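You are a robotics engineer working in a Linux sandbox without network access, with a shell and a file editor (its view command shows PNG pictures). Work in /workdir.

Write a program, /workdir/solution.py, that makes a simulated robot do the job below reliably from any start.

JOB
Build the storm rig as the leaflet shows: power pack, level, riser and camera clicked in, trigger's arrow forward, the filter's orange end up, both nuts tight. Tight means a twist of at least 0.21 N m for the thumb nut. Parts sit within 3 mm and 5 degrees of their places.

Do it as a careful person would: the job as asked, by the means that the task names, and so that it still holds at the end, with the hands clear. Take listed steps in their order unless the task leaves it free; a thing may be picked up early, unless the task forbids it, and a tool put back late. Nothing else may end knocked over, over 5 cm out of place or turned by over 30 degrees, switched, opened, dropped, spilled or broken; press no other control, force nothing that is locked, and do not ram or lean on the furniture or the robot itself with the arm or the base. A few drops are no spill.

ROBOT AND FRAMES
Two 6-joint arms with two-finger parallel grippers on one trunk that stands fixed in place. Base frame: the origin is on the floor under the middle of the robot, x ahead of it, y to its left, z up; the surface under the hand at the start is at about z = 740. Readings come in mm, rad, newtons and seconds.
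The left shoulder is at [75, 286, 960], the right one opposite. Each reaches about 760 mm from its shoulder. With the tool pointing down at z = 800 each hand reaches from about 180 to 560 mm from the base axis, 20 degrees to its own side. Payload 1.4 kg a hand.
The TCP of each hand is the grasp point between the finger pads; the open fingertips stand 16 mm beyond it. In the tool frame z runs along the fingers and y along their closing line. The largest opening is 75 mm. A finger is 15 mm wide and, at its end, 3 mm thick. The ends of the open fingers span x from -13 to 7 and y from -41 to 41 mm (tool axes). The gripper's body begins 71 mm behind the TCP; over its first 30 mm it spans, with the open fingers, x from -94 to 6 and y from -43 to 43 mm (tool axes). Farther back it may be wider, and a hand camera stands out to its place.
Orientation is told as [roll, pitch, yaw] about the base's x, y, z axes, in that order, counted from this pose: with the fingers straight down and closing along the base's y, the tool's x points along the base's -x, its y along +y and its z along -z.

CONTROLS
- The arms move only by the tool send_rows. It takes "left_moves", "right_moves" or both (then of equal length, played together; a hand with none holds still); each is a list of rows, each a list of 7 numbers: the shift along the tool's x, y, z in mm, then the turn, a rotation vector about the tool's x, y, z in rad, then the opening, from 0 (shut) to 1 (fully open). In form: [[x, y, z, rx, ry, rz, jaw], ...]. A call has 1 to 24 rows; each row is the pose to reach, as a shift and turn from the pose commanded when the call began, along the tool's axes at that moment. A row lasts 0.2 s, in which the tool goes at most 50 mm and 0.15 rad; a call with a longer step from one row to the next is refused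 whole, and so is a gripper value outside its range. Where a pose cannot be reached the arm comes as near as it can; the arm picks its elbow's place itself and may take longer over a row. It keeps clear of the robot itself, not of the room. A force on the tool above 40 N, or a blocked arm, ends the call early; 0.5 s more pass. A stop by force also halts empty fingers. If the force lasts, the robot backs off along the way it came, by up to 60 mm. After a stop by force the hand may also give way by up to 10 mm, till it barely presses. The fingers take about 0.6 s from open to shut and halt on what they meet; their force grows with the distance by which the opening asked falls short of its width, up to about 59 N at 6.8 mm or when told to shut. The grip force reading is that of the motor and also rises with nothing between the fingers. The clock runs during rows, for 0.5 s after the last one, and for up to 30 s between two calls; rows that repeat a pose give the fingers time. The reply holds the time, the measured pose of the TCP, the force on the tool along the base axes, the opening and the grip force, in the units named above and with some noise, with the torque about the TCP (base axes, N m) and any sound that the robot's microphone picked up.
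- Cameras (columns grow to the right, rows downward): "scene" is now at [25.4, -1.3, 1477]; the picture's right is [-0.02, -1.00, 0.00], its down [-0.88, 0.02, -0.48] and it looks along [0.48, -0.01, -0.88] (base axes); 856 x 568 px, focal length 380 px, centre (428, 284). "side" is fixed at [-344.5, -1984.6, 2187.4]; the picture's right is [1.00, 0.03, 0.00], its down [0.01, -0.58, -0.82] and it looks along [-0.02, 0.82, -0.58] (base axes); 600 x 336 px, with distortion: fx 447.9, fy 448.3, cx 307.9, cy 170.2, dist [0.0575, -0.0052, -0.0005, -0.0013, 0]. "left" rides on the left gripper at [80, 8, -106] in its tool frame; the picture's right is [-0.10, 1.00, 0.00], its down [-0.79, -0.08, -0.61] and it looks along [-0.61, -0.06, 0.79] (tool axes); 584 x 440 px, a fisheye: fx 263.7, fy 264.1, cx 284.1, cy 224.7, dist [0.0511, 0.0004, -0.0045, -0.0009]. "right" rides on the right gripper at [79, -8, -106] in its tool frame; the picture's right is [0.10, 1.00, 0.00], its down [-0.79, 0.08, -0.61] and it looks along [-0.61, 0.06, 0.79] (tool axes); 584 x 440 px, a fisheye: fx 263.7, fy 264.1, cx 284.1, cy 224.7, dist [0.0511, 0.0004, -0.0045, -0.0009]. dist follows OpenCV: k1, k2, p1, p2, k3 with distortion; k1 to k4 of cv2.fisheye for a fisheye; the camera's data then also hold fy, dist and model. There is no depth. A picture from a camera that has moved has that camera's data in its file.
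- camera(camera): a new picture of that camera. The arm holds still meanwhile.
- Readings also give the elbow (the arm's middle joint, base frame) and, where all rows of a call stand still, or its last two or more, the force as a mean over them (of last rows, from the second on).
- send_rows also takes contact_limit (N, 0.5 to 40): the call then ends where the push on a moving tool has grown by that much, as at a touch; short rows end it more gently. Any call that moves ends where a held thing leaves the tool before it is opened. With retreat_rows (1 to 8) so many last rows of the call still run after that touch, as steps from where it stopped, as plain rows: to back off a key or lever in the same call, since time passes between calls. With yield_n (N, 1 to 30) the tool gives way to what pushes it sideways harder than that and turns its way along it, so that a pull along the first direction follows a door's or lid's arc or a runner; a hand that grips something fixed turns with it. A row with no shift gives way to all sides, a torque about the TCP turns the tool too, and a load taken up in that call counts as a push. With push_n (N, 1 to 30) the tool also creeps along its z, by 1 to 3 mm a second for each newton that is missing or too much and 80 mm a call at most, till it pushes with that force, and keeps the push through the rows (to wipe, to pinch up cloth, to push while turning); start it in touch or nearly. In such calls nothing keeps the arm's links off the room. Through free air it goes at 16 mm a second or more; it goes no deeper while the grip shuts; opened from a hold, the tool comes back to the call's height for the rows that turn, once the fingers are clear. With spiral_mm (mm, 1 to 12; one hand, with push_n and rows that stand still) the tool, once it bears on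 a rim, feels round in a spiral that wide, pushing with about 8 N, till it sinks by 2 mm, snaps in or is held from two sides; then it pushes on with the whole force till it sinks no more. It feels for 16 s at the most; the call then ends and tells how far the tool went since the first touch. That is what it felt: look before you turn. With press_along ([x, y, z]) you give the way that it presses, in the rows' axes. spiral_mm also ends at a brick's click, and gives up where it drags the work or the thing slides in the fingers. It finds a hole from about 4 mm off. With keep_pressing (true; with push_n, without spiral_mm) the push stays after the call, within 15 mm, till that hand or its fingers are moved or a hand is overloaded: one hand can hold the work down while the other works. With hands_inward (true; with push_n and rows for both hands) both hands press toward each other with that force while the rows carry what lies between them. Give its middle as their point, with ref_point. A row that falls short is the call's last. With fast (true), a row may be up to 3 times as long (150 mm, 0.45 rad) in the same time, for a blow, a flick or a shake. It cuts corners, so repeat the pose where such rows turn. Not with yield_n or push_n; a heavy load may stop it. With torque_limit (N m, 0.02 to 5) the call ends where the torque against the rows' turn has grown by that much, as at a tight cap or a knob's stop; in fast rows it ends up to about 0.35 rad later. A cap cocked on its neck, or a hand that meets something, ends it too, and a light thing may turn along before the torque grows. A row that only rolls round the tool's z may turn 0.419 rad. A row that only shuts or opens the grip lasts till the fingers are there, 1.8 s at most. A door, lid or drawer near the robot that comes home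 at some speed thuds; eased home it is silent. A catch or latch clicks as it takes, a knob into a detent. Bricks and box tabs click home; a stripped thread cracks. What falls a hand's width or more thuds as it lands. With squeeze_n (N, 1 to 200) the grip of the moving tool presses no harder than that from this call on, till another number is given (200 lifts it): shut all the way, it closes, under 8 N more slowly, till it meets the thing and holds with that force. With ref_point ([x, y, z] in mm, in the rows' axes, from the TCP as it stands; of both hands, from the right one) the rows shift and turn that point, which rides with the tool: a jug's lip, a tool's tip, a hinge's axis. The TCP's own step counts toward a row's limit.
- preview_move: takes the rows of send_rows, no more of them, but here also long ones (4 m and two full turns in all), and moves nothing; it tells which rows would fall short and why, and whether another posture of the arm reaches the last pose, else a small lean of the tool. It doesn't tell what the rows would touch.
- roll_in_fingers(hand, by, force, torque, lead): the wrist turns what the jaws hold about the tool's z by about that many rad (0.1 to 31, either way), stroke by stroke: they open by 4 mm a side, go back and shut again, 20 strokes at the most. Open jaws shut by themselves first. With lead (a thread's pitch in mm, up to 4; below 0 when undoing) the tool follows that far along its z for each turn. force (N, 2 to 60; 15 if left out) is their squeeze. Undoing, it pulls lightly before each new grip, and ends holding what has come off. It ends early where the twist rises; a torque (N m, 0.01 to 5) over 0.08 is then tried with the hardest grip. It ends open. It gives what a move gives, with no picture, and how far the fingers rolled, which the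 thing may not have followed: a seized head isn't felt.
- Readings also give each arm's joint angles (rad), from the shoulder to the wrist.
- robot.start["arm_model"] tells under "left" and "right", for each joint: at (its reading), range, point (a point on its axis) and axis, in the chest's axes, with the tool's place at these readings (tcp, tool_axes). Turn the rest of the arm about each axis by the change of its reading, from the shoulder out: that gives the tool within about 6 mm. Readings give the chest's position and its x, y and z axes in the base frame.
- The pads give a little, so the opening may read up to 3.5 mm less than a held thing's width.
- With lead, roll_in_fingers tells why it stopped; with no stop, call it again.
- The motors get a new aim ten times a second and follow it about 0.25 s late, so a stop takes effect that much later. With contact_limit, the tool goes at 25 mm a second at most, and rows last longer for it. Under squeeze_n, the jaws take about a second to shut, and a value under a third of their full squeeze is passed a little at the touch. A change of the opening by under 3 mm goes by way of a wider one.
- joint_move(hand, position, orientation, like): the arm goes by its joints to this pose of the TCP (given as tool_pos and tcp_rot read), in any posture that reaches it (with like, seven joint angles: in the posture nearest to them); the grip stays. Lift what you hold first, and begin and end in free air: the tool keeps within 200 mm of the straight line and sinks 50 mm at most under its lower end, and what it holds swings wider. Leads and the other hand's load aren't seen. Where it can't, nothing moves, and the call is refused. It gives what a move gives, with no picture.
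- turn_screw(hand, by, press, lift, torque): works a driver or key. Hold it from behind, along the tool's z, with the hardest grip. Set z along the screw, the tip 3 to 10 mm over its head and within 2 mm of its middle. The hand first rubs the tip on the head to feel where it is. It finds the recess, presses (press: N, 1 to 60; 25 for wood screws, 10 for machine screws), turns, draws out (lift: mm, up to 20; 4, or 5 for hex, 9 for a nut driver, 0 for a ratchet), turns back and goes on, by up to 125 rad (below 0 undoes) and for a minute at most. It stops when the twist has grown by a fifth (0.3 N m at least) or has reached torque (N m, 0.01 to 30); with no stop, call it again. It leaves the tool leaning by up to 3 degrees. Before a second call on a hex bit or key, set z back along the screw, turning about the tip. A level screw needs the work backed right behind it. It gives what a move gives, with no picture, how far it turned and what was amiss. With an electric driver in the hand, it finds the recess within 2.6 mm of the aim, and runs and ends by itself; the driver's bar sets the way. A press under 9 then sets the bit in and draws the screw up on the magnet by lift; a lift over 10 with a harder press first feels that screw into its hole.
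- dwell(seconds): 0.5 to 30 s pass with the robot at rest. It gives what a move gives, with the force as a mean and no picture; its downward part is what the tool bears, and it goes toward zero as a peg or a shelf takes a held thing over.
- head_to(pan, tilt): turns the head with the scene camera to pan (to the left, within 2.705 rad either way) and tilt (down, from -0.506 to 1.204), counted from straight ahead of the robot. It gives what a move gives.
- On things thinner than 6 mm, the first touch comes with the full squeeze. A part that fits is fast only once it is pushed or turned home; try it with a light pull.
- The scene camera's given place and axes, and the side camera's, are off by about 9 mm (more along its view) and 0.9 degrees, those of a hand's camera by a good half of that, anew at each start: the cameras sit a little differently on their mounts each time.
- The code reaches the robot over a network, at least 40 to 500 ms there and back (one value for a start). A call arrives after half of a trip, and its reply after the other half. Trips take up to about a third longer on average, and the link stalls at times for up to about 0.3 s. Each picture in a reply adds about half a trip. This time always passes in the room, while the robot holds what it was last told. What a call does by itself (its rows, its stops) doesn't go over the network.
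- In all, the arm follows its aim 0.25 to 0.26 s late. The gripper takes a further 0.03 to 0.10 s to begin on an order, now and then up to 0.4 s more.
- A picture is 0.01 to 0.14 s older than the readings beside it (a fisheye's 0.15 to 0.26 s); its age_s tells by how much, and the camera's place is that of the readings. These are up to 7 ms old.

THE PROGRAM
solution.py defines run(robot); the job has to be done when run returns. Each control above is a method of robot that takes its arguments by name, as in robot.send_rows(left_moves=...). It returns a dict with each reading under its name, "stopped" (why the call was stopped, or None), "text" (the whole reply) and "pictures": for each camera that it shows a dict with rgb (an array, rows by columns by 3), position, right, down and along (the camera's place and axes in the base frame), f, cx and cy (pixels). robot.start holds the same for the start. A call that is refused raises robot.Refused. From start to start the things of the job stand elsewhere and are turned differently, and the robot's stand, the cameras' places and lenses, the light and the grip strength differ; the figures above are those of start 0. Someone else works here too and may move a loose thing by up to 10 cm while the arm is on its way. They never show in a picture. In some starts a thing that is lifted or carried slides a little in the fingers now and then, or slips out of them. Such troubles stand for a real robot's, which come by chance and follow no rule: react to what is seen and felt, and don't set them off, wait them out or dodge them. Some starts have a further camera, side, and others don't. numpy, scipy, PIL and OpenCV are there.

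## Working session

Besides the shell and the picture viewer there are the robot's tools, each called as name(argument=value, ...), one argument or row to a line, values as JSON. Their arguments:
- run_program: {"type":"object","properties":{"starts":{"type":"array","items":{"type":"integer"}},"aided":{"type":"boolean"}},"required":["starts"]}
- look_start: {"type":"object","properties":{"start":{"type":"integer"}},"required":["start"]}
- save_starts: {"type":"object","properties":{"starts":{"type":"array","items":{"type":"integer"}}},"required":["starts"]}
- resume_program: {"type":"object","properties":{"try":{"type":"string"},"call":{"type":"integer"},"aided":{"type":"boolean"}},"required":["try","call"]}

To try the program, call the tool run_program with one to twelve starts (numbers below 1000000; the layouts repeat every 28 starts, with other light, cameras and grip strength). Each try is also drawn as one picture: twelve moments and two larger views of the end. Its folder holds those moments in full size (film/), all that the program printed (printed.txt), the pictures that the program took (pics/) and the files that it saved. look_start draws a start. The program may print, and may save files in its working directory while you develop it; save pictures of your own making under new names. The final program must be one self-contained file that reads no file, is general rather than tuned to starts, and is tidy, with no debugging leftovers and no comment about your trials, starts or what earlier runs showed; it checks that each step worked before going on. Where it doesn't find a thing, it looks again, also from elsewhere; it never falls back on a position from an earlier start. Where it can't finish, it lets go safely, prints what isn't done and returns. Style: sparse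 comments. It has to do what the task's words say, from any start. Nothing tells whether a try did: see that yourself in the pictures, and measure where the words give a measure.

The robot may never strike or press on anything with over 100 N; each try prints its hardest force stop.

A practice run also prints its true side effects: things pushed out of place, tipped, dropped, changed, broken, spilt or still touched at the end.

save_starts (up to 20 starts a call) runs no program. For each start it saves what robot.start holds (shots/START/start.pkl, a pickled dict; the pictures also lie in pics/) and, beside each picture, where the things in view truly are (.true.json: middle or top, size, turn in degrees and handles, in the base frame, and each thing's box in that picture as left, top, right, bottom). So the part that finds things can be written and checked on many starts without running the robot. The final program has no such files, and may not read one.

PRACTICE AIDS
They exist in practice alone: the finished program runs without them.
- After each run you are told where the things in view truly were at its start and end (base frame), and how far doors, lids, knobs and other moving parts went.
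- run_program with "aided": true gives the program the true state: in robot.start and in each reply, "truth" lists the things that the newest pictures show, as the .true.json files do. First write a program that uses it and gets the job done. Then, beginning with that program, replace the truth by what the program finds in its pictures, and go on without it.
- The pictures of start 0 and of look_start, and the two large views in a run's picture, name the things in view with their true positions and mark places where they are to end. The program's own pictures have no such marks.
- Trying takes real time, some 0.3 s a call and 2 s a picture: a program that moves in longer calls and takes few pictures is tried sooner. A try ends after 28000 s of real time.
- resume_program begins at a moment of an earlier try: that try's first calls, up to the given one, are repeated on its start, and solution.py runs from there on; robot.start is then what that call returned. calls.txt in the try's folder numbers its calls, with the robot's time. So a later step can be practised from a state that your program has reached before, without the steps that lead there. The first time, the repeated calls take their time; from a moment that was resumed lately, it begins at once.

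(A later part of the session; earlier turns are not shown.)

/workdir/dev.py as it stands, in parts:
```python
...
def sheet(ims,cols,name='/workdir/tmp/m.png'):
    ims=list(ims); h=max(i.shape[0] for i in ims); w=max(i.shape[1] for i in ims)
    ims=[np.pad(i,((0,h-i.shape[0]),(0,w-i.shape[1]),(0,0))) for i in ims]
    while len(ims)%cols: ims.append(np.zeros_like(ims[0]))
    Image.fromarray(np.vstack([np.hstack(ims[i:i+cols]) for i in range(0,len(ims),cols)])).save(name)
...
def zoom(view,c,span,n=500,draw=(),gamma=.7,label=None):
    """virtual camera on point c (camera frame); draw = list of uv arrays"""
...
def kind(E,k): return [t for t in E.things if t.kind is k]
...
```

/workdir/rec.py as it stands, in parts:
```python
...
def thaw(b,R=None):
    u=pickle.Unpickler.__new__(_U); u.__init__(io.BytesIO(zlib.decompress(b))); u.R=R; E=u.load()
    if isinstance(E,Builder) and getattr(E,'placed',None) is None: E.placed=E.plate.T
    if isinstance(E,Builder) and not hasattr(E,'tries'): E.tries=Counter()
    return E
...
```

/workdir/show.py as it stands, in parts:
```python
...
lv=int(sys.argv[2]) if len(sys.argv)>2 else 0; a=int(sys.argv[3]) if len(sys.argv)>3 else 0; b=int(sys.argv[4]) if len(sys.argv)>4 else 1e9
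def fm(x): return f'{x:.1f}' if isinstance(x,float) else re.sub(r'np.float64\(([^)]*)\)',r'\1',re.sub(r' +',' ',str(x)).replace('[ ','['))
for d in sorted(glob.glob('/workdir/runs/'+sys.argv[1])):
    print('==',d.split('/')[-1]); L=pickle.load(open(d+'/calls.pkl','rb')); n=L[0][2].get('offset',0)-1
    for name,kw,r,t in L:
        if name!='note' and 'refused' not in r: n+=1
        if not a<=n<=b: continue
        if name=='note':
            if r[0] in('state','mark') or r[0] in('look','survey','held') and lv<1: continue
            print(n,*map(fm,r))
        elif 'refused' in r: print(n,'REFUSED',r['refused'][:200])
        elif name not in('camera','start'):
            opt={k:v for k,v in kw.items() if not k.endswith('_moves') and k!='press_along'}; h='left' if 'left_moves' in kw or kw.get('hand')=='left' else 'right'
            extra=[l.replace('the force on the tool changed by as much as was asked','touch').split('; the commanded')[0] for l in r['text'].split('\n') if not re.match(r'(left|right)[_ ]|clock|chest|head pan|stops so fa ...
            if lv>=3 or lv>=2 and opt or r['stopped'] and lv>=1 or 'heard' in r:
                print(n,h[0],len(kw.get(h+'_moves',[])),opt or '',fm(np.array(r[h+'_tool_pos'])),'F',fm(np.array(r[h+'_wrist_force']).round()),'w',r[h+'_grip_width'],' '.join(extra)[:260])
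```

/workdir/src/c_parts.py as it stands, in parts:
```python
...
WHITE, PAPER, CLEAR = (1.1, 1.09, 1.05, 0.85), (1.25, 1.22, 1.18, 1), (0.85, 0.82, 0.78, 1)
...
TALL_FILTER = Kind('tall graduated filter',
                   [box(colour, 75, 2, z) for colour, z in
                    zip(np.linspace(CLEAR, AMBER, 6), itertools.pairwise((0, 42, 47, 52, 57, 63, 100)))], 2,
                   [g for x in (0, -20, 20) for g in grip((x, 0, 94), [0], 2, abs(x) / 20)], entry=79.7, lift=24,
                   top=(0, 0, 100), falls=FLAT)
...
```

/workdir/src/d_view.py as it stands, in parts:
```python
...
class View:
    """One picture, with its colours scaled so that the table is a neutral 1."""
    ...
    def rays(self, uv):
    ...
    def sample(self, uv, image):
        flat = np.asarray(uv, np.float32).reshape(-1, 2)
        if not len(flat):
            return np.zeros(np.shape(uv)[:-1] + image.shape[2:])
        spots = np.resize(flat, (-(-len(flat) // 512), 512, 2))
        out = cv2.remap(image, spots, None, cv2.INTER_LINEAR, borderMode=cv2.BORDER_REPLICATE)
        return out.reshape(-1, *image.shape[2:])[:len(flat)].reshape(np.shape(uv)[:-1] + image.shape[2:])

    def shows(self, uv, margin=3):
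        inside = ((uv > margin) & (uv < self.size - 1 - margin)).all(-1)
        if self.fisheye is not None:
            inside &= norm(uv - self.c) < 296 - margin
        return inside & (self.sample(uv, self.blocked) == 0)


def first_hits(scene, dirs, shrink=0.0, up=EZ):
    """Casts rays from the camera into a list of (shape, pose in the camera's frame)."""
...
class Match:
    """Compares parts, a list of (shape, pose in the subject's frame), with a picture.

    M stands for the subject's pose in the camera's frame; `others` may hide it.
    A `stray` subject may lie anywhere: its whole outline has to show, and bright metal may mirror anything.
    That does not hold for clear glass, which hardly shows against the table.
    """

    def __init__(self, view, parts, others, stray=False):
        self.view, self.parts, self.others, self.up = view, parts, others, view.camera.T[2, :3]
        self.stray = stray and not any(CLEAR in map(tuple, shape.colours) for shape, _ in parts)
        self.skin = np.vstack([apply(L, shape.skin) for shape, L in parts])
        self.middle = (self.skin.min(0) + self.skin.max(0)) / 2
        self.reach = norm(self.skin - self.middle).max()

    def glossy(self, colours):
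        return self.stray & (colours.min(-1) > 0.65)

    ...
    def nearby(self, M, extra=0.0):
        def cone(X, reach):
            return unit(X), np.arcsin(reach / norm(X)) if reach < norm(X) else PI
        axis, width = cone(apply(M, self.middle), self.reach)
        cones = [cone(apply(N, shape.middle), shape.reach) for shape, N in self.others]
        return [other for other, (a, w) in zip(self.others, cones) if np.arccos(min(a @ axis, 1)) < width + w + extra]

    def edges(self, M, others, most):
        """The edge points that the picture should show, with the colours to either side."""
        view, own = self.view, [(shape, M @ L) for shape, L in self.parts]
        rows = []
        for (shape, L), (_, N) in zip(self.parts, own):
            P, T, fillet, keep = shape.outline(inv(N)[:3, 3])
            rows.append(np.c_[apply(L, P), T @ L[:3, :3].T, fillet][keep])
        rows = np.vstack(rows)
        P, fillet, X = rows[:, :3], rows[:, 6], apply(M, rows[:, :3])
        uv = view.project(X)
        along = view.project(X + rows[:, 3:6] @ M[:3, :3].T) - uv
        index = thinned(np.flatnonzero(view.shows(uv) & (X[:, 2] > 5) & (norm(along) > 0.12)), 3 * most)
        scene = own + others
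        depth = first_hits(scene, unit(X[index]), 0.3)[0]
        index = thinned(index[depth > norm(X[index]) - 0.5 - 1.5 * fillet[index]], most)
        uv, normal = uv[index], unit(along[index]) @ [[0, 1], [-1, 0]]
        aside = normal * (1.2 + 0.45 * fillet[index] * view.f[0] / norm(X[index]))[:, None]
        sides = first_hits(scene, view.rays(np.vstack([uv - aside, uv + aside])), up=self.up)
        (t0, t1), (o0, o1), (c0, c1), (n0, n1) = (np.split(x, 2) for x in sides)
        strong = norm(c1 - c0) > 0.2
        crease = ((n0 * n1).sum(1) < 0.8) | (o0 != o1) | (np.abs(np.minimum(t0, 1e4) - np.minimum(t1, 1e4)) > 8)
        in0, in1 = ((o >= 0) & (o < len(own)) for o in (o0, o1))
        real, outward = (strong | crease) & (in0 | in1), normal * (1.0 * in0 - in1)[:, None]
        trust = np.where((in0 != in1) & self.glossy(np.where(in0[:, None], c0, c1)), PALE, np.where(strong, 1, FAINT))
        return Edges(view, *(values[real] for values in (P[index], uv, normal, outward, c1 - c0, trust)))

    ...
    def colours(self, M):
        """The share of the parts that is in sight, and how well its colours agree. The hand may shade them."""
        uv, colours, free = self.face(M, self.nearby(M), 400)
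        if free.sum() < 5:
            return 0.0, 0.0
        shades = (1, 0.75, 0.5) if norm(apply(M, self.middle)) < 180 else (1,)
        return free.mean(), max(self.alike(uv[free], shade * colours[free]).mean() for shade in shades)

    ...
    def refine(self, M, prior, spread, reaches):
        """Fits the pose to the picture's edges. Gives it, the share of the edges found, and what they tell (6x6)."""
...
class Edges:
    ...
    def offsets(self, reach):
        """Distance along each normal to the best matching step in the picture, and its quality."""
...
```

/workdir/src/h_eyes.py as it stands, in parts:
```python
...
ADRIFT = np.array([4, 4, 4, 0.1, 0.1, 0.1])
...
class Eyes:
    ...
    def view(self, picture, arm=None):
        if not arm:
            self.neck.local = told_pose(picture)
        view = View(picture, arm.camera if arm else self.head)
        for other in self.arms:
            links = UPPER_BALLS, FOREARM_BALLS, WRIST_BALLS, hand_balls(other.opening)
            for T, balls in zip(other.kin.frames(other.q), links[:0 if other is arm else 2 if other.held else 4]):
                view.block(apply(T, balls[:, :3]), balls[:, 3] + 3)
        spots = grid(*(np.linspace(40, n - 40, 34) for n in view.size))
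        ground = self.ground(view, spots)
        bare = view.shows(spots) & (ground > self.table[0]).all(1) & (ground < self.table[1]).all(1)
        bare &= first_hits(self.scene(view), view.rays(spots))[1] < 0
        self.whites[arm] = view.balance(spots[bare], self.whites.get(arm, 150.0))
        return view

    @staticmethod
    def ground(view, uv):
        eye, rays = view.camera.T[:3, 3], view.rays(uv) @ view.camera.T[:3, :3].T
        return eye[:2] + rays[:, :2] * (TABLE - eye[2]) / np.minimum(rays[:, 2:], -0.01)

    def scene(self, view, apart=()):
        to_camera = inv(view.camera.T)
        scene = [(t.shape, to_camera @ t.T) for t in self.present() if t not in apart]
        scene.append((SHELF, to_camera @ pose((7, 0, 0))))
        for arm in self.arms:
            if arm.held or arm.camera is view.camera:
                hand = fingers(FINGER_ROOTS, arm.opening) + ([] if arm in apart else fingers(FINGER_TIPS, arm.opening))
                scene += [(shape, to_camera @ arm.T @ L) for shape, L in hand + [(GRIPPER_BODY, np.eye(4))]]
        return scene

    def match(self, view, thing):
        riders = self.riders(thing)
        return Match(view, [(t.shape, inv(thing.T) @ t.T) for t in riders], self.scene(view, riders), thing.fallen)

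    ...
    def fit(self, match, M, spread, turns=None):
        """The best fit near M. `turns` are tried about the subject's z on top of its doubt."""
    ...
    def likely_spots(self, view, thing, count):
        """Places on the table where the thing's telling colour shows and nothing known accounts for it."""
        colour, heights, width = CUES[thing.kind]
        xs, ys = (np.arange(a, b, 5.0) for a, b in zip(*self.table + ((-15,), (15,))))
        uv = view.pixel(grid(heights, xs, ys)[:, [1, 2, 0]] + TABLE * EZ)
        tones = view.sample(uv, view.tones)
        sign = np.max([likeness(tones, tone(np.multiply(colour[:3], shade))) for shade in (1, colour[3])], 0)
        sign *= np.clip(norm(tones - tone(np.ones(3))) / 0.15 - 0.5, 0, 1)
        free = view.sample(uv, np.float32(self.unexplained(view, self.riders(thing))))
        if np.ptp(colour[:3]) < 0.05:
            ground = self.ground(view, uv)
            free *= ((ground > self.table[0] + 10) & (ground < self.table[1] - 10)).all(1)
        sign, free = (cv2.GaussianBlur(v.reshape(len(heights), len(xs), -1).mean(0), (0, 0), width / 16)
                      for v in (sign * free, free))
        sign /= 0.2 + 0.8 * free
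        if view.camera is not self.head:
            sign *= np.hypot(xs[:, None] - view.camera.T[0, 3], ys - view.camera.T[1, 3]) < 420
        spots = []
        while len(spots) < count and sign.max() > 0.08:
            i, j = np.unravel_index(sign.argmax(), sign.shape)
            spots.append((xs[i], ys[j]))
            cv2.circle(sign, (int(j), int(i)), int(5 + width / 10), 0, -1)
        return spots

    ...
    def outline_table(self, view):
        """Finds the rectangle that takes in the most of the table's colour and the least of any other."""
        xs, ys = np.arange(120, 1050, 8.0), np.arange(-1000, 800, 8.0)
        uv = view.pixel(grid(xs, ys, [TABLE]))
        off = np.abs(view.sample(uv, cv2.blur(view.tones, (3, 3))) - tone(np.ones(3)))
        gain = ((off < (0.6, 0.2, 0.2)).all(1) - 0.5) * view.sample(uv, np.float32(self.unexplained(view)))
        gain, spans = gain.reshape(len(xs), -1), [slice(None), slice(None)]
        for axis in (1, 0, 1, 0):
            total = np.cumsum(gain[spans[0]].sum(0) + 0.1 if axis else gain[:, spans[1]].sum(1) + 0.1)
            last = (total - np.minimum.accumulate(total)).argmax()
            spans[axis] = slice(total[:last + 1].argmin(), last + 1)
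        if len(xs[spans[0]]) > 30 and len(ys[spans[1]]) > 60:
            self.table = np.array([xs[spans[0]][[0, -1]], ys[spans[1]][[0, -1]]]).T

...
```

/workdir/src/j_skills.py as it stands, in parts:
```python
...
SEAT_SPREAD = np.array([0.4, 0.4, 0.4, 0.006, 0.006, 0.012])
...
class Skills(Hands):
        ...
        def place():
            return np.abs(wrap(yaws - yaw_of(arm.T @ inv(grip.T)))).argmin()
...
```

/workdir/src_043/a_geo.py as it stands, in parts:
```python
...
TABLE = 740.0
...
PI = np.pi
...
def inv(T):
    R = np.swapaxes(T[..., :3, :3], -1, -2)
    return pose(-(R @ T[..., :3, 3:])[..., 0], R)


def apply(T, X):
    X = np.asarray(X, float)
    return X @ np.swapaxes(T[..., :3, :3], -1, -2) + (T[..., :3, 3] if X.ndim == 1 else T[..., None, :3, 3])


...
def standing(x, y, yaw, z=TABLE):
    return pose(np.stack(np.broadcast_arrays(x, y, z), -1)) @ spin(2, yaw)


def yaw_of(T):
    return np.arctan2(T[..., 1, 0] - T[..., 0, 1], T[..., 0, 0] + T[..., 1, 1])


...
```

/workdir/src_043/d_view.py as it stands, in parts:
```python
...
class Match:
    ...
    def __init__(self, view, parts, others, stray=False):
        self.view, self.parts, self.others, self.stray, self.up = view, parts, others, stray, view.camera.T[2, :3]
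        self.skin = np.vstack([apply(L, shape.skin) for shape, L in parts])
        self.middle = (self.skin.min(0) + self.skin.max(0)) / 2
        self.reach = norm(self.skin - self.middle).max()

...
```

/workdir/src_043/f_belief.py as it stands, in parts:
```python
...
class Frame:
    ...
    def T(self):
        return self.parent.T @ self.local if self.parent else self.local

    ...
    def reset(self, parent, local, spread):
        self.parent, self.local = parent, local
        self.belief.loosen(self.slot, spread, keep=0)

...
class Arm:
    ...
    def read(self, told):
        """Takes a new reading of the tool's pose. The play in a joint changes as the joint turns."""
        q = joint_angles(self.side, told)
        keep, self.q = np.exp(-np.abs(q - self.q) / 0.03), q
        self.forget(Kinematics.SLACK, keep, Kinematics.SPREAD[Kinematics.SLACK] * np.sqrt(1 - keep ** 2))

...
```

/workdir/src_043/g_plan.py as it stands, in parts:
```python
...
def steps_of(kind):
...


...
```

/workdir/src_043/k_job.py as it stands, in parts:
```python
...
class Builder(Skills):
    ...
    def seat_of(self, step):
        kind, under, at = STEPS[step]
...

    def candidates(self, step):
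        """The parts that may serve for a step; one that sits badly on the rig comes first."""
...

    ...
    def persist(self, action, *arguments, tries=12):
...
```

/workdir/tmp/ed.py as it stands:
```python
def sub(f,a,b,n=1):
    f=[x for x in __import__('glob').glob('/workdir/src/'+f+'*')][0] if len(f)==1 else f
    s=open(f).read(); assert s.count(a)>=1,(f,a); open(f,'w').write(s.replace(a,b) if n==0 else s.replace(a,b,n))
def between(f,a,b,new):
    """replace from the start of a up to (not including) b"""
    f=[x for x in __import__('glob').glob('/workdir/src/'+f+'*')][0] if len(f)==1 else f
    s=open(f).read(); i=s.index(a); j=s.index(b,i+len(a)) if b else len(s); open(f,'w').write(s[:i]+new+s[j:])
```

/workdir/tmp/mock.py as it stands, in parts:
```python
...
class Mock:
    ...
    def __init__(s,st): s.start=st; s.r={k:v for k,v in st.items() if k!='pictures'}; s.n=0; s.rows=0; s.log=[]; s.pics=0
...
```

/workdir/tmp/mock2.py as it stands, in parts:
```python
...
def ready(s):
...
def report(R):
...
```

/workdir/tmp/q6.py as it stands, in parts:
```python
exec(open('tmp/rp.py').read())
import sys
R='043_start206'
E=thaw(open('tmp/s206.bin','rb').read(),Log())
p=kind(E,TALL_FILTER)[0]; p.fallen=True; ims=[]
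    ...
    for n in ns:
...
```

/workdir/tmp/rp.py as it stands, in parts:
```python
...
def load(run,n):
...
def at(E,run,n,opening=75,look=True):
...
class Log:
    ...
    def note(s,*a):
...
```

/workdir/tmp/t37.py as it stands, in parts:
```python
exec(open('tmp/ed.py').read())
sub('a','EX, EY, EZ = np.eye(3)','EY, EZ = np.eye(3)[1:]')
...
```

```bash
cd /workdir; grep -n "def odd_ways" -A42 src/g_plan.py; grep -n "def flush_ways" -A28 src/g_plan.py; grep -n "def any_grips" -A40 src/*.py | cut -d- -f3- ; grep -n "    def pick(" -A62 src/j_skills.py; cat tmp/mock2.py | head -60
```

```text
233:def odd_ways(arms, kind, T, layout, rng):
234-    """Like `ways`, with grips from any side and a little askew, for a part that is hard to get at."""
235-    links = [replace(grip, T=twin @ grip.T) for grips in righting(kind)[1] for grip in grips for twin in kind.twins]
236-    grips, found = links + varied_grips(kind, 20000, rng, 1), {}
237-    skews = pose(8 * EZ) @ twist([(0, 0, 0, *grip.skew) for grip in grips]) @ pose(-8 * EZ)
238-    tools = T @ np.array([grip.T for grip in grips]) @ skews
239-    for arm in arms:
240-        index, cost = roomy(arm, tools, min(open_for(grip) for grip in kind.grips), layout)
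241-        fit = [grips[i] for i in index]
242-        cost += [grip.cost for grip in fit]
243-        for order in (cost + cost_to_go(kind, fit), cost + 6 * tools[index, 2, 2] ** 2):
244-            for grip in itertools.islice((fit[i] for i in np.argsort(order) if pinches(kind, fit[i])), 30):
245-                found[arm, grip] = pick_costs(arm, grip.closing(), kind, T, layout).min()
246-    return feasible(found)
247-
248-
249-def best_way(first, second):
250-    both = [Way(first[key] + second[key], *key) for key in first if key in second]
251-    return min(both, key=lambda way: way.cost, default=None)
252-
253-
254-def reach_costs(kind, keys, poses, offsets):
255-    """A quick bound from reach alone: the cost (poses, keys) of each (arm, grip)."""
256-    costs = np.empty((len(poses), len(keys)))
257-    for i, (arm, grip) in enumerate(keys):
258-        tools = pose(offsets[[0, -1]])[:, None] @ kind.twins[::2 if kind.round else 1] @ grip.T
259-        room = joint_room(arm.kin.joints(poses[:, None, None] @ tools)).min(1).max(1)
260-        costs[:, i] = np.where(room > 0.05, grip.cost + 2 * np.clip(1 - room / 0.35, 0, 1) ** 2, np.inf)
261-    return costs
262-
263-
264-def without(layout, *things):
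265-    return {t: place for t, place in layout.items() if isinstance(t, Ghost) or not any(map(t.rides_on, things))}
266-
267-
268-def footprint(shape, rest=np.eye(4)):
269-    points = apply(rest, shape.skin) * (1, 1, 0)
270-    return points[np.unique(np.round(points / 16), axis=0, return_index=True)[1]]
271-
272-
273-def flat_distances(layout, X):
274-    """From points to the outlines of things, as seen from above."""
275-    d = np.full(X.shape[:-1], np.inf)
182:def flush_ways(arms, kind, T, layout):
183-    return feasible({(arm, grip): pick_costs(arm, grip.closing(), kind, T, layout).min()
184-                     for arm in arms for grip in flush_grips(kind)})
185-
186-
187-def varied_grips(kind, count, rng, skew):
188-    """Random variants of a part's grips, not yet checked."""
189-    bases = usable_grips(kind) + any_grips(kind)
190-    picks = rng.integers(len(bases), size=count)
191-    wobble = rng.uniform(-1, 1, (count, 5)) * rng.uniform(size=(count, 1)) ** 0.5
192-    tools = np.array([grip.T for grip in bases])[picks] @ pose(8 * EZ + wobble[:, :2] @ [(6, 0, 0), (0, 0, 4)])
193-    tools = backed(rng.choice(kind.twins, count) @ tools @ spin(1, 0.35 * wobble[:, 2]), 8)
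194-    return [Grip(T, base.width, False, max(4, base.cost) + 0.7 * abs(x) + 1.5 * skew * np.hypot(a, b),
195-                 (skew * a * (0.5 if base.width < 5 else 0.15), 0, skew * b * 0.2))
196-            for T, base, (x, _, _, a, b) in zip(tools, map(bases.__getitem__, picks), wobble)]
197-
198-
199-def headroom(kind, grips, rests):
200-    """(rests, grips): how far the open hand stays off the table when the part lies in each of these rests."""
201-    balls, ups = hand_balls(0), (np.array(rests)[:, None] @ kind.twins)[..., 2, :]
202-    rooms = []
203-    for grip in grips:
204-        up = ups @ grip.T
205-        shut = (up[..., :3] @ balls[:, :3].T - balls[:, 3]).min(-1) + up[..., 3]
206-        lowest = shut - np.abs(up[..., 1]) * open_for(grip) / 2
207-        rooms.append(np.where(up[..., 2] < -0.2, lowest, -np.inf).max(1))
208-    return np.reshape(rooms, (-1, len(ups))).T
209-
210-
src/g_plan.py:146:def any_grips(kind, count=500):
    """Grips from all sides, each across one of the part's solids, or across all that lie between the pads."""
    def across(T):
        hits = (shape.cast(apply(T, 200 * way), -way[None] @ T[:3, :3].T) for way in (EY, -EY))
        (a, i, m), (b, j, n) = (next(zip(*hit)) for hit in hits)
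        on_lever = kind is RISER and RED in (shape.solids[i]['colour'], shape.solids[j]['colour'])
        if on_lever or np.isinf(a + b) or (m - n) @ T[:3, 1] < 1.9:
            return T, np.inf
        return T @ pose((b - a) / 2 * EY), 400 - a - b
    shape, rng, grips = kind.shape, np.random.default_rng(0), []
    sizes = np.sort(shape.halves, 1)[:, 1:].prod(1)
    for i in rng.choice(len(sizes), 12 * count, p=sizes / sizes.sum()):
        half, axis = shape.halves[i], rng.integers(3)
        point = rng.uniform(-half, half) * (np.arange(3) != axis) * (EZ if shape.radii[i] and axis < 2 else 1)
        T = (inv(shape.to_blocks[i]) @ spin(2, rng.uniform(-PI, PI) * (shape.radii[i] > 0))
             @ pose(point, np.roll(np.eye(3), axis - 1, 0))
             @ spin(2, PI * rng.integers(2)) @ spin(1, rng.uniform(-PI, PI)))
        options = (Grip(backed(T, 8), width, False, 4 + (0.01 + 0.2 * kind.mass) * norm(T[:3, 3] - shape.middle))
                   for T, width in ((T, 2 * half[axis]), across(T)) if width < 68)
        grips += itertools.islice((grip for grip in options if pinches(kind, grip)), 1)
        if len(grips) == count:
            break
    return grips


@lru_cache(None)
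def flush_grips(kind):
    """Grips from edge to edge for a filter that lies flat. It is as wide as the open jaws, so they end above it."""
    grips = []
    for turn, tilt, quarter in grid([PI / 2, -PI / 2], [-0.25, 0, 0.3, 0.55], [0, 1][:1 + (kind is DARK_FILTER)]):
        height = 3 + 8 * (np.cos(tilt) + abs(np.sin(tilt)))
        T = backed(pose(kind.shape.middle) @ spin(0, PI / 2) @ spin(2, turn), height) @ spin(1, -tilt)
        grips.append(Grip(backed(T, 8), FULL_OPENING, False, 4 + 12 * tilt ** 2, tuple(quarter * PI / 2 * T[1, :3])))
    return grips


def flush_ways(arms, kind, T, layout):
    return feasible({(arm, grip): pick_costs(arm, grip.closing(), kind, T, layout).min()
                     for arm in arms for grip in flush_grips(kind)})


172:    def pick(self, part, way):
173-        kind, seated = part.kind, part.rides_on(self.plate)
174-        self.take_hold(part, way)
175-        part.haunts, sunk = [part.T], max(TABLE - apply(part.T, part.shape.skin)[:, 2].min(), 0)
176-        lift = part.T[:3, :3] @ seat_offsets(kind)[2] if seated else lift_offsets(kind)[-1] + sunk * EZ
177-        self.reach(way.arm, pose(lift) @ way.arm.T, 4, 8)
178-        if kind in RACKED:
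179-            self.toward(way.arm, raised(way.arm.T, 18))
180-
181-    def put_down(self, arm, spot):
182-        part = arm.held
183-        spot = spot @ self.held_twin(pick_costs, arm, spot)
184-        self.go(arm, self.tool_for(arm, raised(spot, 22)))
185-        self.watch(arm, slid=True)
186-        layout = self.layout(part)
187-        things, table, _ = clearance(arm, arm.kin.joints(self.tool_for(arm, spot))[None], arm.opening, layout)
188-        if flat_distances(layout, apply(spot, part.shape.skin)).min() < -2 or things[0] < -6 or table[0] < -4:
189-            raise Setback(f'there is no room to set the {part.kind.name} down')
190-        self.reach(arm, self.tool_for(arm, raised(spot, 5)), 2, 8, contact_limit=16)
191-        if self.straight(arm, self.tool_for(arm, raised(spot, -5)), 3, contact_limit=5) and (part.T - spot)[2, 3] > 3:
192-            self.press(arm, -EZ, 4)
193-        part.fallen = lean_of(spot) > 0.05
194-        if part.fallen:
195-            part.reset(None, spot, ADRIFT)
196-        else:
197-            part.reset(None, levelled(part.T), on_table(3, 0.04))
198-        part.setbacks.clear()
199-        self.let_go(arm, 8)
200-        if self.look(arm, part)[1][part] is False:
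201-            part.lose(fallen=True)
202-            raise Setback(f'the {part.kind.name} did not stay as it was set down')
203-
204-    def pass_on(self, plan):
205-        """One hand takes a part over from the other."""
206-        giver = plan.give.arm
207-        self.go(giver, self.tool_for(giver, plan.T))
208-        self.watch(giver, slid=True)
209-        self.take_hold(giver.held, plan.take, plan.hold)
210-        self.let_go(giver, 9)
211-
212-    def slide_plate(self, way, goal):
213-        """The plate is too heavy to carry: the hand takes half of its weight and slides it. The arm is springy."""
214-        arm, plate = way.arm, self.plate
215-        self.take_hold(plate, way)
216-        try:
217-            stopped = self.straight(arm, raised(arm.T, 8), 6)
218-            for _ in range(36):
219-                here, strain = levelled(plate.T), inv(arm.aim) @ arm.told(arm.q)
220-                steps = max(gap(here, goal) / np.array([18, 0.09]))
221-                if stopped or steps < 0.25 or norm(strain[:3, 3]) > 85:
222-                    break
223-                stopped = self.straight(arm, slide(here, goal, int(steps) + 2)[1] @ inv(here) @ arm.T, 10)
224-            self.note('strain', untwist(strain) * np.r_[1, 1, 1, 57, 57, 57])
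225-            if not stopped:
226-                self.play(arm, line(np.eye(4), inv(arm.aim) @ arm.told(arm.q), 12))
227-        finally:
228-            plate.reset(None, levelled(plate.T), on_table(5, 0.05))
229-            plate.known, plate.fallen = True, False
230-            self.let_go(arm, 8)
231-        self.look(arm, plate)
232-
233-    def drag(self, part, way, shift):
234-        """Draws a part over the table with shut fingertips."""
"""fallen parts mock: python tmp/mock2.py KIND[:rest,rest] seed0 nseeds"""
src=open('tmp/mock.py').read(); exec(src[:src.index('for s in map(int')])
def ready(s):
    f=f'tmp/ready{s}.pkl'; E,R=world(s)
    if not os.path.exists(f):
        E.attempt=None; E.swing_clear(); E.persist(E.place_plate); E.clear_the_rig(); [E.park(a) for a in E.arms]; open(f,'wb').write(pickle.dumps((freeze(E),R.r)))
    b,R.r=pickle.load(open(f,'rb')); E=R.E=thaw(b,R); R.log=[]; E.placed=E.plate.T; E.vain_searches=Counter(); return E,R
def case(K,ri,seed):
    rng=np.random.default_rng(seed*100+ri); s=int(rng.integers(28)); E,R=ready(s); step=steps_of(K)[0]
    for k in range(step):
        p=E.candidates(k)[-1] if k!=3 and k!=11 else E.candidates(k)[0]; se=E.seat_of(k); p.reset(se.base,se.at,SEAT_SPREAD); E.fitted[k]=p
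    part=E.candidates(step)[0]; rest=K.rests[ri]; lay=without(E.layout(),part)
    for o in E.candidates(step)[1:]: o.kind_=o.kind; E.fitted[100]=o
    for _ in range(3000):
        u=rng.uniform(); xy=part.T[:2,3]*u+(1-u)*E.plate.T[:2,3]+rng.normal(size=2)*(25+_/20); T=standing(*xy,rng.uniform(-PI,PI))@rest; X=apply(T,K.shape.skin)
        if flat_distances({t:(P,0) for t,(P,_) in lay.items()},X).min()>2 and (X[:,:2]>E.table[0]).all() and (X[:,:2]<E.table[1]).all() and X[:,0].min()>175: break
    part.reset(None,T,np.r_[1,1,.3,.01,.01,.02]); part.fallen=True
    return E,R,part,step,s
def report(R):
    out=[]
    for l in R.log:
        if l[0]=='step': out.append(f'{l[3][0]}{l[4]:.0f}[{l[5]:.0f}]')
        if l[0]=='down': out.append(f'>{l[1]}')
        if l[0] in('aside','drag'): out.append({'aside':'~','drag':'DRAG'}[l[0]]+l[1].split()[-1][:4]+'X'*(l[2] is None))
        if l[0]=='pass': out.append(f'PASS{l[2][0]}{l[4]:.0f}')
        if l[0]=='PRINT': out.append('!'+l[1][9:42])
    return ' '.join(out)
if __name__=='__main__' and len(sys.argv)>3:
  Builder.retrieve=lambda s,p:(p.reset(None,p.haunts[0],np.r_[1,1,.3,.01,.01,.02]),setattr(p,'known',True))
  Builder.clear_the_rig0=Builder.clear_the_rig
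  for a in sys.argv[3:]:
    K=globals()[a.split(':')[0]]
    for ri in map(int,a.split(':')[1].split(',')) if ':' in a else [i for i,r in enumerate(K.rests) if r[2,2]<.99]:
        for seed in range(int(sys.argv[1]),int(sys.argv[1])+int(sys.argv[2])):
            pr=print; print=lambda *a:None; E,R,part,step,s=case(K,ri,seed); t0=time.time(); print=lambda *a:R.note('PRINT',*a); ok='ok'; xy=E.middle(part)[:2].round()
            try: E.persist(E.do_step,step,tries=3)
            except Setback: ok='FAIL'
            print=pr; print(a.split(':')[0],ri,f'{np.degrees(lean_of(K.rests[ri])):.0f}',f's{seed} L{s}',xy,ok,report(R)[:150],f'{time.time()-t0:.0f}s',flush=True)
```

```bash
cd /workdir; cat > tmp/e1.py <<'EOF'
exec(open('tmp/ed.py').read())
sub('d',"""    That does not hold for clear glass, which hardly shows against the table.
""","")
sub('d',"""        self.view, self.parts, self.others, self.up = view, parts, others, view.camera.T[2, :3]
        self.stray = stray and not any(CLEAR in map(tuple, shape.colours) for shape, _ in parts)
""","""        self.view, self.parts, self.others, self.stray, self.up = view, parts, others, stray, view.camera.T[2, :3]
        self.may_mirror = stray and not any(CLEAR in map(tuple, shape.colours) for shape, _ in parts)
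""")
sub('d',"return self.stray & (colours.min(-1) > 0.65)","return self.may_mirror & (colours.min(-1) > 0.65)")
EOF
python tmp/e1.py; sed -n 288,312p src/d_view.py; grep -n "FAINT" src/d_view.py | head -2
cat > tmp/q7.py <<'EOF'
exec(open('tmp/rp.py').read())
R='043_start206'
E=thaw(open('tmp/s206.bin','rb').read(),Log())
p=kind(E,TALL_FILTER)[0]; p.fallen=True; ims=[]
p.known=False; T=np.load('tmp/T206.npy')
for n in (423,425,427,430,434,436):
    v=at(E,R,n); m=E.match(v,p); f=E.fit(m,inv(v.camera.T)@T,np.diag(ADRIFT**2)); N,share,_=m.refine(f.M,f.M,np.diag(ADRIFT**2),(2,))
    e=m.edges(f.M,m.nearby(f.M),450); o,q=e.offsets(2); fo=(q>.3)&(abs(o)<1.2); s=e.trust==1
    print(n,round(f.merit,2),round(share,2),s.mean().round(2),fo[s].mean().round(2),fo[~s].mean().round(2),(q[s]>.3).mean().round(2))
    ims.append(zoom(v,apply(f.M,p.shape.middle),170,400,[e.uv[s&~fo],e.uv[~s&~fo],e.uv[fo]]))
sheet(ims,3)
EOF
time python tmp/q7.py 2>&1 | tail -12
```

```text
    def offsets(self, reach):
        """Distance along each normal to the best matching step in the picture, and its quality."""
        s = np.arange(-reach - 1.5, reach + 1.6, 0.5)
        across, side = self.uv + s[:, None, None] * self.normal, self.normal @ [[0, 1], [-1, 0]]
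        profile = sum(self.view.sample(across + k * side, self.view.rgb) for k in (-1, 0, 1)) / 3
        response = self.response(profile[4:] - profile[:-4])
        a, b, c, s = response[:-2], response[1:-1], response[2:], s[3:-3]
        merit = np.where((b >= a) & (b > c), np.minimum(b, 1.2) + 0.1 * b, 0) * np.exp(-(s[:, None] / reach) ** 2)
        k, n = merit.argmax(0), np.arange(len(side))
        a, b, c = a[k, n], b[k, n], c[k, n]
        offset = s[k] + 0.25 * np.clip((a - c) / np.minimum(a - 2 * b + c, -1e-6), -1, 1)
        return offset, np.where(merit[k, n] > 0, np.clip((b - 0.2) / 0.6, 0, 1), 0)

    def rates(self, M):
        X = apply(M, self.P)
        uv = self.view.project(X)
        grad = ((self.view.project(X + 0.1 * M[:3, :3].T[:, None]) - uv) * self.normal).sum(-1).T * 10
        return np.hstack([grad, np.cross(self.P, grad)]), ((uv - self.uv) * self.normal).sum(1)


3:FAINT, PALE = 0.2, 0.7
171:        trust = np.where((in0 != in1) & self.glossy(np.where(in0[:, None], c0, c1)), PALE, np.where(strong, 1, FAINT))
423 0.19 0.23 0.68 0.31 1.0 0.33
425 0.31 0.33 0.61 0.41 0.9 0.41
427 0.27 0.3 0.66 0.47 0.74 0.47
430 0.25 0.28 0.7 0.36 0.65 0.37
434 0.27 0.31 0.74 0.39 0.76 0.41
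436 0.33 0.37 0.69 0.52 1.0 0.54
real	0m21.254s
user	0m21.160s
sys	0m0.083s
```

View /workdir/tmp/m.png

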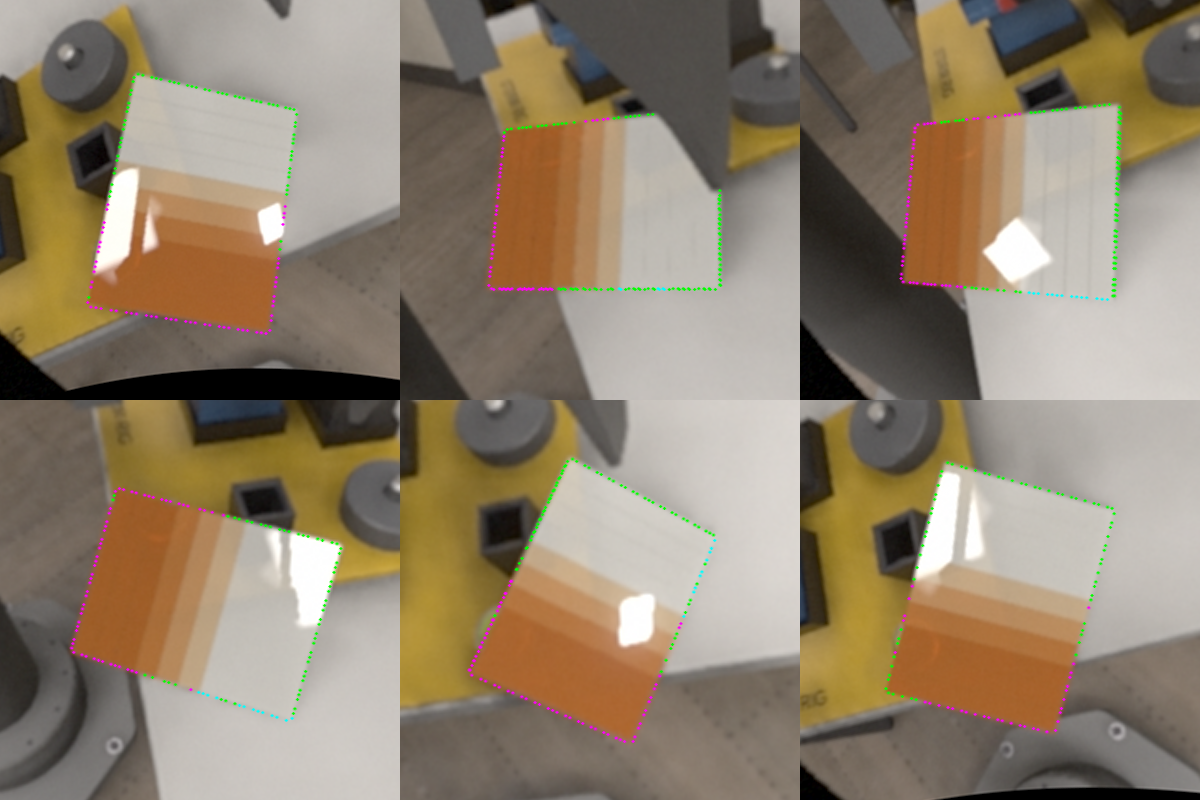

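```bash
cd /workdir; grep -n "ground(\|View(" src/*.py dev.py tmp/mock.py tmp/rp.py; sed -n 22,50p src/d_view.py
cat > tmp/e1.py <<'EOF'
exec(open('tmp/ed.py').read())
sub('d',"""        sides = first_hits(scene, view.rays(np.vstack([uv - aside, uv + aside])), up=self.up)
""","""        sides = first_hits(scene, view.rays(np.vstack([uv - aside, uv + aside])), up=self.up)
        if self.stray:
            beside = np.vstack([uv - 4 * normal, uv + 4 * normal])
            floor = (sides[1] < 0) & ~view.over_table(beside, 10)
            sides[2][:] = np.where(floor[:, None], view.sample(beside, view.rgb), sides[2])
""")
sub('h',"View(picture, arm.camera if arm else self.head)","View(picture, arm.camera if arm else self.head, self.table)")
sub('h',"""        ground = self.ground(view, spots)
        bare = view.shows(spots) & (ground > self.table[0]).all(1) & (ground < self.table[1]).all(1)
        bare &= first_hits(self.scene(view), view.rays(spots))[1] < 0
""","""        bare = view.shows(spots) & view.over_table(spots) & (first_hits(self.scene(view), view.rays(spots))[1] < 0)
""")
between('h',"    @staticmethod\n    def ground(","    def scene(","")
sub('h',"""            ground = self.ground(view, uv)
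            free *= ((ground > self.table[0] + 10) & (ground < self.table[1] - 10)).all(1)
""","""            free *= view.over_table(uv, 10)
""")
sub('h',"""            self.table = np.array([xs[spans[0]][[0, -1]], ys[spans[1]][[0, -1]]]).T""","""            self.table = view.table = np.array([xs[spans[0]][[0, -1]], ys[spans[1]][[0, -1]]]).T""")
EOF
python tmp/e1.py; sed -n 50,98p src/d_view.py
```

```text
src/h_eyes.py:82:        view = View(picture, arm.camera if arm else self.head)
src/h_eyes.py:88:        ground = self.ground(view, spots)
src/h_eyes.py:95:    def ground(view, uv):
src/h_eyes.py:249:            ground = self.ground(view, uv)
class View:
    """One picture, with its colours scaled so that the table is a neutral 1."""

    def __init__(self, picture, camera):
        self.camera = camera
        self.f = np.array([picture['f'], picture.get('fy', picture['f'])])
        self.c = np.array([picture['cx'], picture['cy']])
        self.fisheye = np.array(picture['dist']) if picture.get('model') == 'fisheye' else None
        self.raw = np.asarray(picture['rgb'], np.float32)
        self.size = np.array(self.raw.shape[1::-1])
        self.blocked = np.zeros(self.raw.shape[:2], np.uint8)
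        self.rgb = self.tones = None

    def balance(self, spots, white):
        """Divides by the table's colour at `spots`, which mostly show it. `white` serves if they are too few."""
        light = 1.0
        if len(spots) > 40:
            logs = np.log(self.sample(spots, cv2.blur(self.raw, (3, 3))) + 1)
            feature = np.c_[logs.mean(1) * 0.25, logs[:, 0] - logs[:, 1], logs[:, 2] - logs[:, 1]]
            crowd = (norm(feature[:, None] - feature) < 0.04).sum(1) * np.exp(2 * logs.min(1))
            like = norm(feature - feature[crowd.argmax()]) < 0.06
            white = np.exp(np.median(logs[like], 0))

            def terms(uv):
                x, y = ((uv - self.c) / 300).T
                return np.stack([1 + 0 * x, x, y, x * x, x * y, y * y], 1)
            A, b = terms(spots[like]), (logs[like] - np.log(white)).mean(1)
            w = np.ones(len(b))
            for _ in range(4):
            for _ in range(4):
                k = np.linalg.solve(A.T @ (A * w[:, None]) + np.eye(6), A.T @ (w * b))
                w = 1 / (1 + ((b - A @ k) / 0.03) ** 2)
            coarse = terms(grid(*(np.linspace(0, n, 16) for n in self.size))) @ k
            coarse = np.clip(coarse, (A @ k).min(), (A @ k).max()).reshape(16, 16).T
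            light = cv2.resize(np.exp(coarse), tuple(self.size))[..., None]
        self.rgb = (self.raw / white / light).astype(np.float32)
        self.tones = tone(cv2.GaussianBlur(self.rgb, (0, 0), 0.6))
        return white

    def block(self, X, radii):
        X = apply(inv(self.camera.T), X)
        for uv, x, r in zip(self.project(X), X, radii):
            if x[2] > r:
                cv2.circle(self.blocked, tuple(uv.astype(int).tolist()), int(r * self.f[0] / x[2]) + 3, 1, -1)

    def project(self, X):
        if self.fisheye is None:
            return self.c + self.f * X[..., :2] / np.maximum(X[..., 2:], 1)
        r = np.hypot(X[..., 0], X[..., 1]) + 1e-9
        t = np.minimum(np.arctan2(r, X[..., 2]), 1.5)
        return self.c + self.f * X[..., :2] * (t * np.polyval([*self.fisheye[::-1], 1], t * t) / r)[..., None]

    def rays(self, uv):
        m = (np.asarray(uv, float) - self.c) / self.f
        if self.fisheye is None:
            return unit(np.concatenate([m, np.ones_like(m[..., :1])], -1))
        r = t = norm(m)[..., None] + 1e-9
        for _ in range(5):
            t = r / np.polyval([*self.fisheye[::-1], 1], t * t)
        return np.concatenate([m / r * np.sin(t), np.cos(t)], -1)

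    def pixel(self, X):
        return self.project(apply(inv(self.camera.T), X))

    def sample(self, uv, image):
        flat = np.asarray(uv, np.float32).reshape(-1, 2)
        if not len(flat):
            return np.zeros(np.shape(uv)[:-1] + image.shape[2:])
        spots = np.resize(flat, (-(-len(flat) // 512), 512, 2))
        out = cv2.remap(image, spots, None, cv2.INTER_LINEAR, borderMode=cv2.BORDER_REPLICATE)
        return out.reshape(-1, *image.shape[2:])[:len(flat)].reshape(np.shape(uv)[:-1] + image.shape[2:])

    def shows(self, uv, margin=3):
        inside = ((uv > margin) & (uv < self.size - 1 - margin)).all(-1)
        if self.fisheye is not None:
            inside &= norm(uv - self.c) < 296 - margin
        return inside & (self.sample(uv, self.blocked) == 0)
```

```bash
cd /workdir; cat > tmp/e1.py <<'EOF'
exec(open('tmp/ed.py').read())
sub('d',"""    def __init__(self, picture, camera):
        self.camera = camera
""","""    def __init__(self, picture, camera, table):
        self.camera, self.table = camera, table
""")
sub('d',"""    def sample(self, uv, image):
""","""    def over_table(self, uv, margin=0):
        eye, rays = self.camera.T[:3, 3], self.rays(uv) @ self.camera.T[:3, :3].T
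        ground = eye[:2] + rays[:, :2] * (TABLE - eye[2]) / np.minimum(rays[:, 2:], -0.01)
        return ((ground > self.table[0] + margin) & (ground < self.table[1] - margin)).all(1)

    def sample(self, uv, image):
""")
EOF
python tmp/e1.py; grep -n "^TABLE\|TABLE =" src/*.py; grep -rn "\.ground(" src tmp/mock.py dev.py
(python tmp/q7.py > tmp/c.txt 2>&1; python tmp/q6.py b > tmp/b.txt 2>&1 &  python tmp/q6.py a > tmp/a.txt 2>&1; wait); cat tmp/c.txt tmp/a.txt tmp/b.txt | sed 's/np.float64//g'
```

```text
src/a_geo.py:19:TABLE = 740.0
423 0.32 0.37 0.68 0.45 1.0 0.46
425 0.54 0.56 0.61 0.62 0.9 0.64
427 0.69 0.76 0.66 0.79 0.61 0.8
430 0.48 0.52 0.7 0.55 0.69 0.59
434 0.43 0.46 0.74 0.51 0.76 0.52
436 0.53 0.6 0.69 0.69 1.0 0.7
423 [[270.0, -278.0, 749.0], [227.0, -222.0, 740.0], [211.0, -287.0, 740.0], [249.0, -336.0, 740.0]] [(0.32, [282.0, -293.0, 765.0], 90), (0.31, [282.0, -293.0, 765.0], 89), (0.3, [282.0, -291.0, 758.0], 78), (0.27, [276.0, -292.0, 771.0], 128)] 16
425 [[282.0, -293.0, 744.0]] [(0.53, [282.0, -292.0, 765.0], 89), (0.53, [282.0, -293.0, 766.0], 90), (0.53, [282.0, -294.0, 766.0], 90), (0.53, [282.0, -294.0, 766.0], 90)] 8
427 [[282.0, -293.0, 744.0]] [(0.69, [281.0, -294.0, 766.0], 90), (0.69, [281.0, -293.0, 766.0], 89), (0.69, [281.0, -293.0, 766.0], 89), (0.69, [281.0, -293.0, 766.0], 89)] 24
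decide tall graduated filter [((0.34), 90), ((0.34), 90), ((0.33), 89), ((0.34), 89), ((0.34), 90), ((0.34), 90), ((0.34), 90), ((0.34), 90), ((0.34), 90)]
False [ 282.1  -292.87  764.97] 89.61798123460638 [ 0.56 -0.83  0.01]
430 [[275.0, -275.0, 749.0], [242.0, -334.0, 740.0], [261.0, -172.0, 749.0], [350.0, -260.0, 749.0]] [(0.49, [282.0, -295.0, 765.0], 91), (0.48, [282.0, -294.0, 765.0], 90), (0.47, [281.0, -295.0, 766.0], 93), (0.41, [281.0, -295.0, 767.0], 96)] 14
434 [[282.0, -295.0, 744.0]] [(0.43, [282.0, -294.0, 765.0], 89), (0.43, [282.0, -293.0, 764.0], 89), (0.42, [283.0, -292.0, 761.0], 93), (0.41, [283.0, -292.0, 761.0], 91)] 10
436 [[282.0, -295.0, 744.0]] [(0.53, [282.0, -294.0, 765.0], 91), (0.53, [282.0, -294.0, 765.0], 91), (0.53, [282.0, -294.0, 765.0], 92), (0.53, [282.0, -294.0, 765.0], 91)] 10
decide tall graduated filter [((0.29), 91), ((0.29), 91), ((0.29), 92), ((0.29), 91), ((0.29), 91), ((0.29), 91), ((0.29), 91), ((0.29), 91), ((0.29), 92)]
False [ 281.76 -294.69  765.18] 90.84165685924792 [ 0.53 -0.85 -0.01]
```

```bash
cd /workdir; cat > tmp/e1.py <<'EOF'
exec(open('tmp/ed.py').read())
sub('d',"""    def over_table(self, uv, margin=0):
        eye, rays = self.camera.T[:3, 3], self.rays(uv) @ self.camera.T[:3, :3].T
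""","""    def over_table(self, uv, place, margin=0):
        eye, rays = place[:3, 3], self.rays(uv) @ place[:3, :3].T
""")
sub('d',"~view.over_table(beside, 10)","~view.over_table(beside, self.place, 10)")
sub('d',"""        self.view, self.parts, self.others, self.stray, self.up = view, parts, others, stray, view.camera.T[2, :3]
""","""        self.view, self.parts, self.others, self.stray = view, parts, others, stray
        self.place, self.up = view.camera.T.copy(), view.camera.T[2, :3]
""")
sub('h',"""        bare = view.shows(spots) & view.over_table(spots) & (first_hits(self.scene(view), view.rays(spots))[1] < 0)
""","""        bare = view.shows(spots) & view.over_table(spots, view.camera.T)
        bare &= first_hits(self.scene(view), view.rays(spots))[1] < 0
""")
sub('h',"view.over_table(uv, 10)","view.over_table(uv, view.camera.T, 10)")
EOF
python tmp/e1.py
cat > tmp/q8.py <<'EOF'
"""mock: leaning filter at the pose of run 043_start206"""
src=open('tmp/mock2.py').read(); exec(src[:src.index("if __name__")])
Builder.retrieve=lambda s,p:(p.reset(None,p.haunts[0],np.r_[1,1,.3,.01,.01,.02]),setattr(p,'known',True))
K=TALL_FILTER; T206=np.load('tmp/T206.npy'); rel=inv(standing(337,-161,-PI/2))@T206
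for s in map(int,sys.argv[1:]):
    E,R=ready(s); step=steps_of(K)[0]
    for k in range(step):
        p=E.candidates(k)[-1] if k!=3 and k!=11 else E.candidates(k)[0]; se=E.seat_of(k); p.reset(se.base,se.at,SEAT_SPREAD); E.fitted[k]=p
    part=E.candidates(step)[0]; part.reset(None,E.plate.T@rel,np.r_[1,1,.3,.01,.01,.02]); part.fallen=True; part.haunts=[part.T]
    t0=time.time(); ok='ok'; pr=print; print=lambda *a:R.note('PRINT',*a)
    try: E.persist(E.do_step,step,tries=3)
    except Setback: ok='FAIL'
    print=pr; print(s,E.plate.T[:2,3].round(),np.degrees(yaw_of(E.plate.T)).round(),ok,report(R)[:200],f'{time.time()-t0:.0f}s',flush=True)
EOF
(python tmp/q8.py 10 3 > tmp/c.txt 2>&1 &  python tmp/q6.py b > tmp/b.txt 2>&1; wait); cat tmp/c.txt tmp/b.txt | sed 's/np.float64//g'
```

```text
10 [ 343. -160.] -90.0 FAIL !there is no way to bring a tall g !there is no way to bring a tall g !there is no way to bring a tall g 21s
3 [383.  -0.] -75.0 ok DRAGfilt l60[10] PASSr10 7s
430 [[275.0, -275.0, 749.0], [242.0, -334.0, 740.0], [261.0, -172.0, 749.0], [350.0, -260.0, 749.0]] [(0.49, [282.0, -295.0, 765.0], 91), (0.48, [282.0, -294.0, 765.0], 90), (0.47, [281.0, -295.0, 766.0], 93), (0.41, [281.0, -295.0, 767.0], 96)] 15
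434 [[282.0, -295.0, 744.0]] [(0.43, [282.0, -294.0, 765.0], 89), (0.43, [282.0, -293.0, 764.0], 89), (0.42, [283.0, -292.0, 761.0], 93), (0.41, [283.0, -292.0, 761.0], 91)] 10
436 [[282.0, -295.0, 744.0]] [(0.53, [282.0, -294.0, 765.0], 91), (0.53, [282.0, -294.0, 765.0], 91), (0.53, [282.0, -294.0, 765.0], 92), (0.53, [282.0, -294.0, 765.0], 91)] 11
decide tall graduated filter [((0.43), 90), ((0.43), 90), ((0.43), 91), ((0.43), 90), ((0.43), 90), ((0.43), 90), ((0.43), 90), ((0.43), 90), ((0.43), 91)]
True [ 282.08 -293.73  764.91] 90.252967404763 [ 0.53 -0.85 -0.  ]
```

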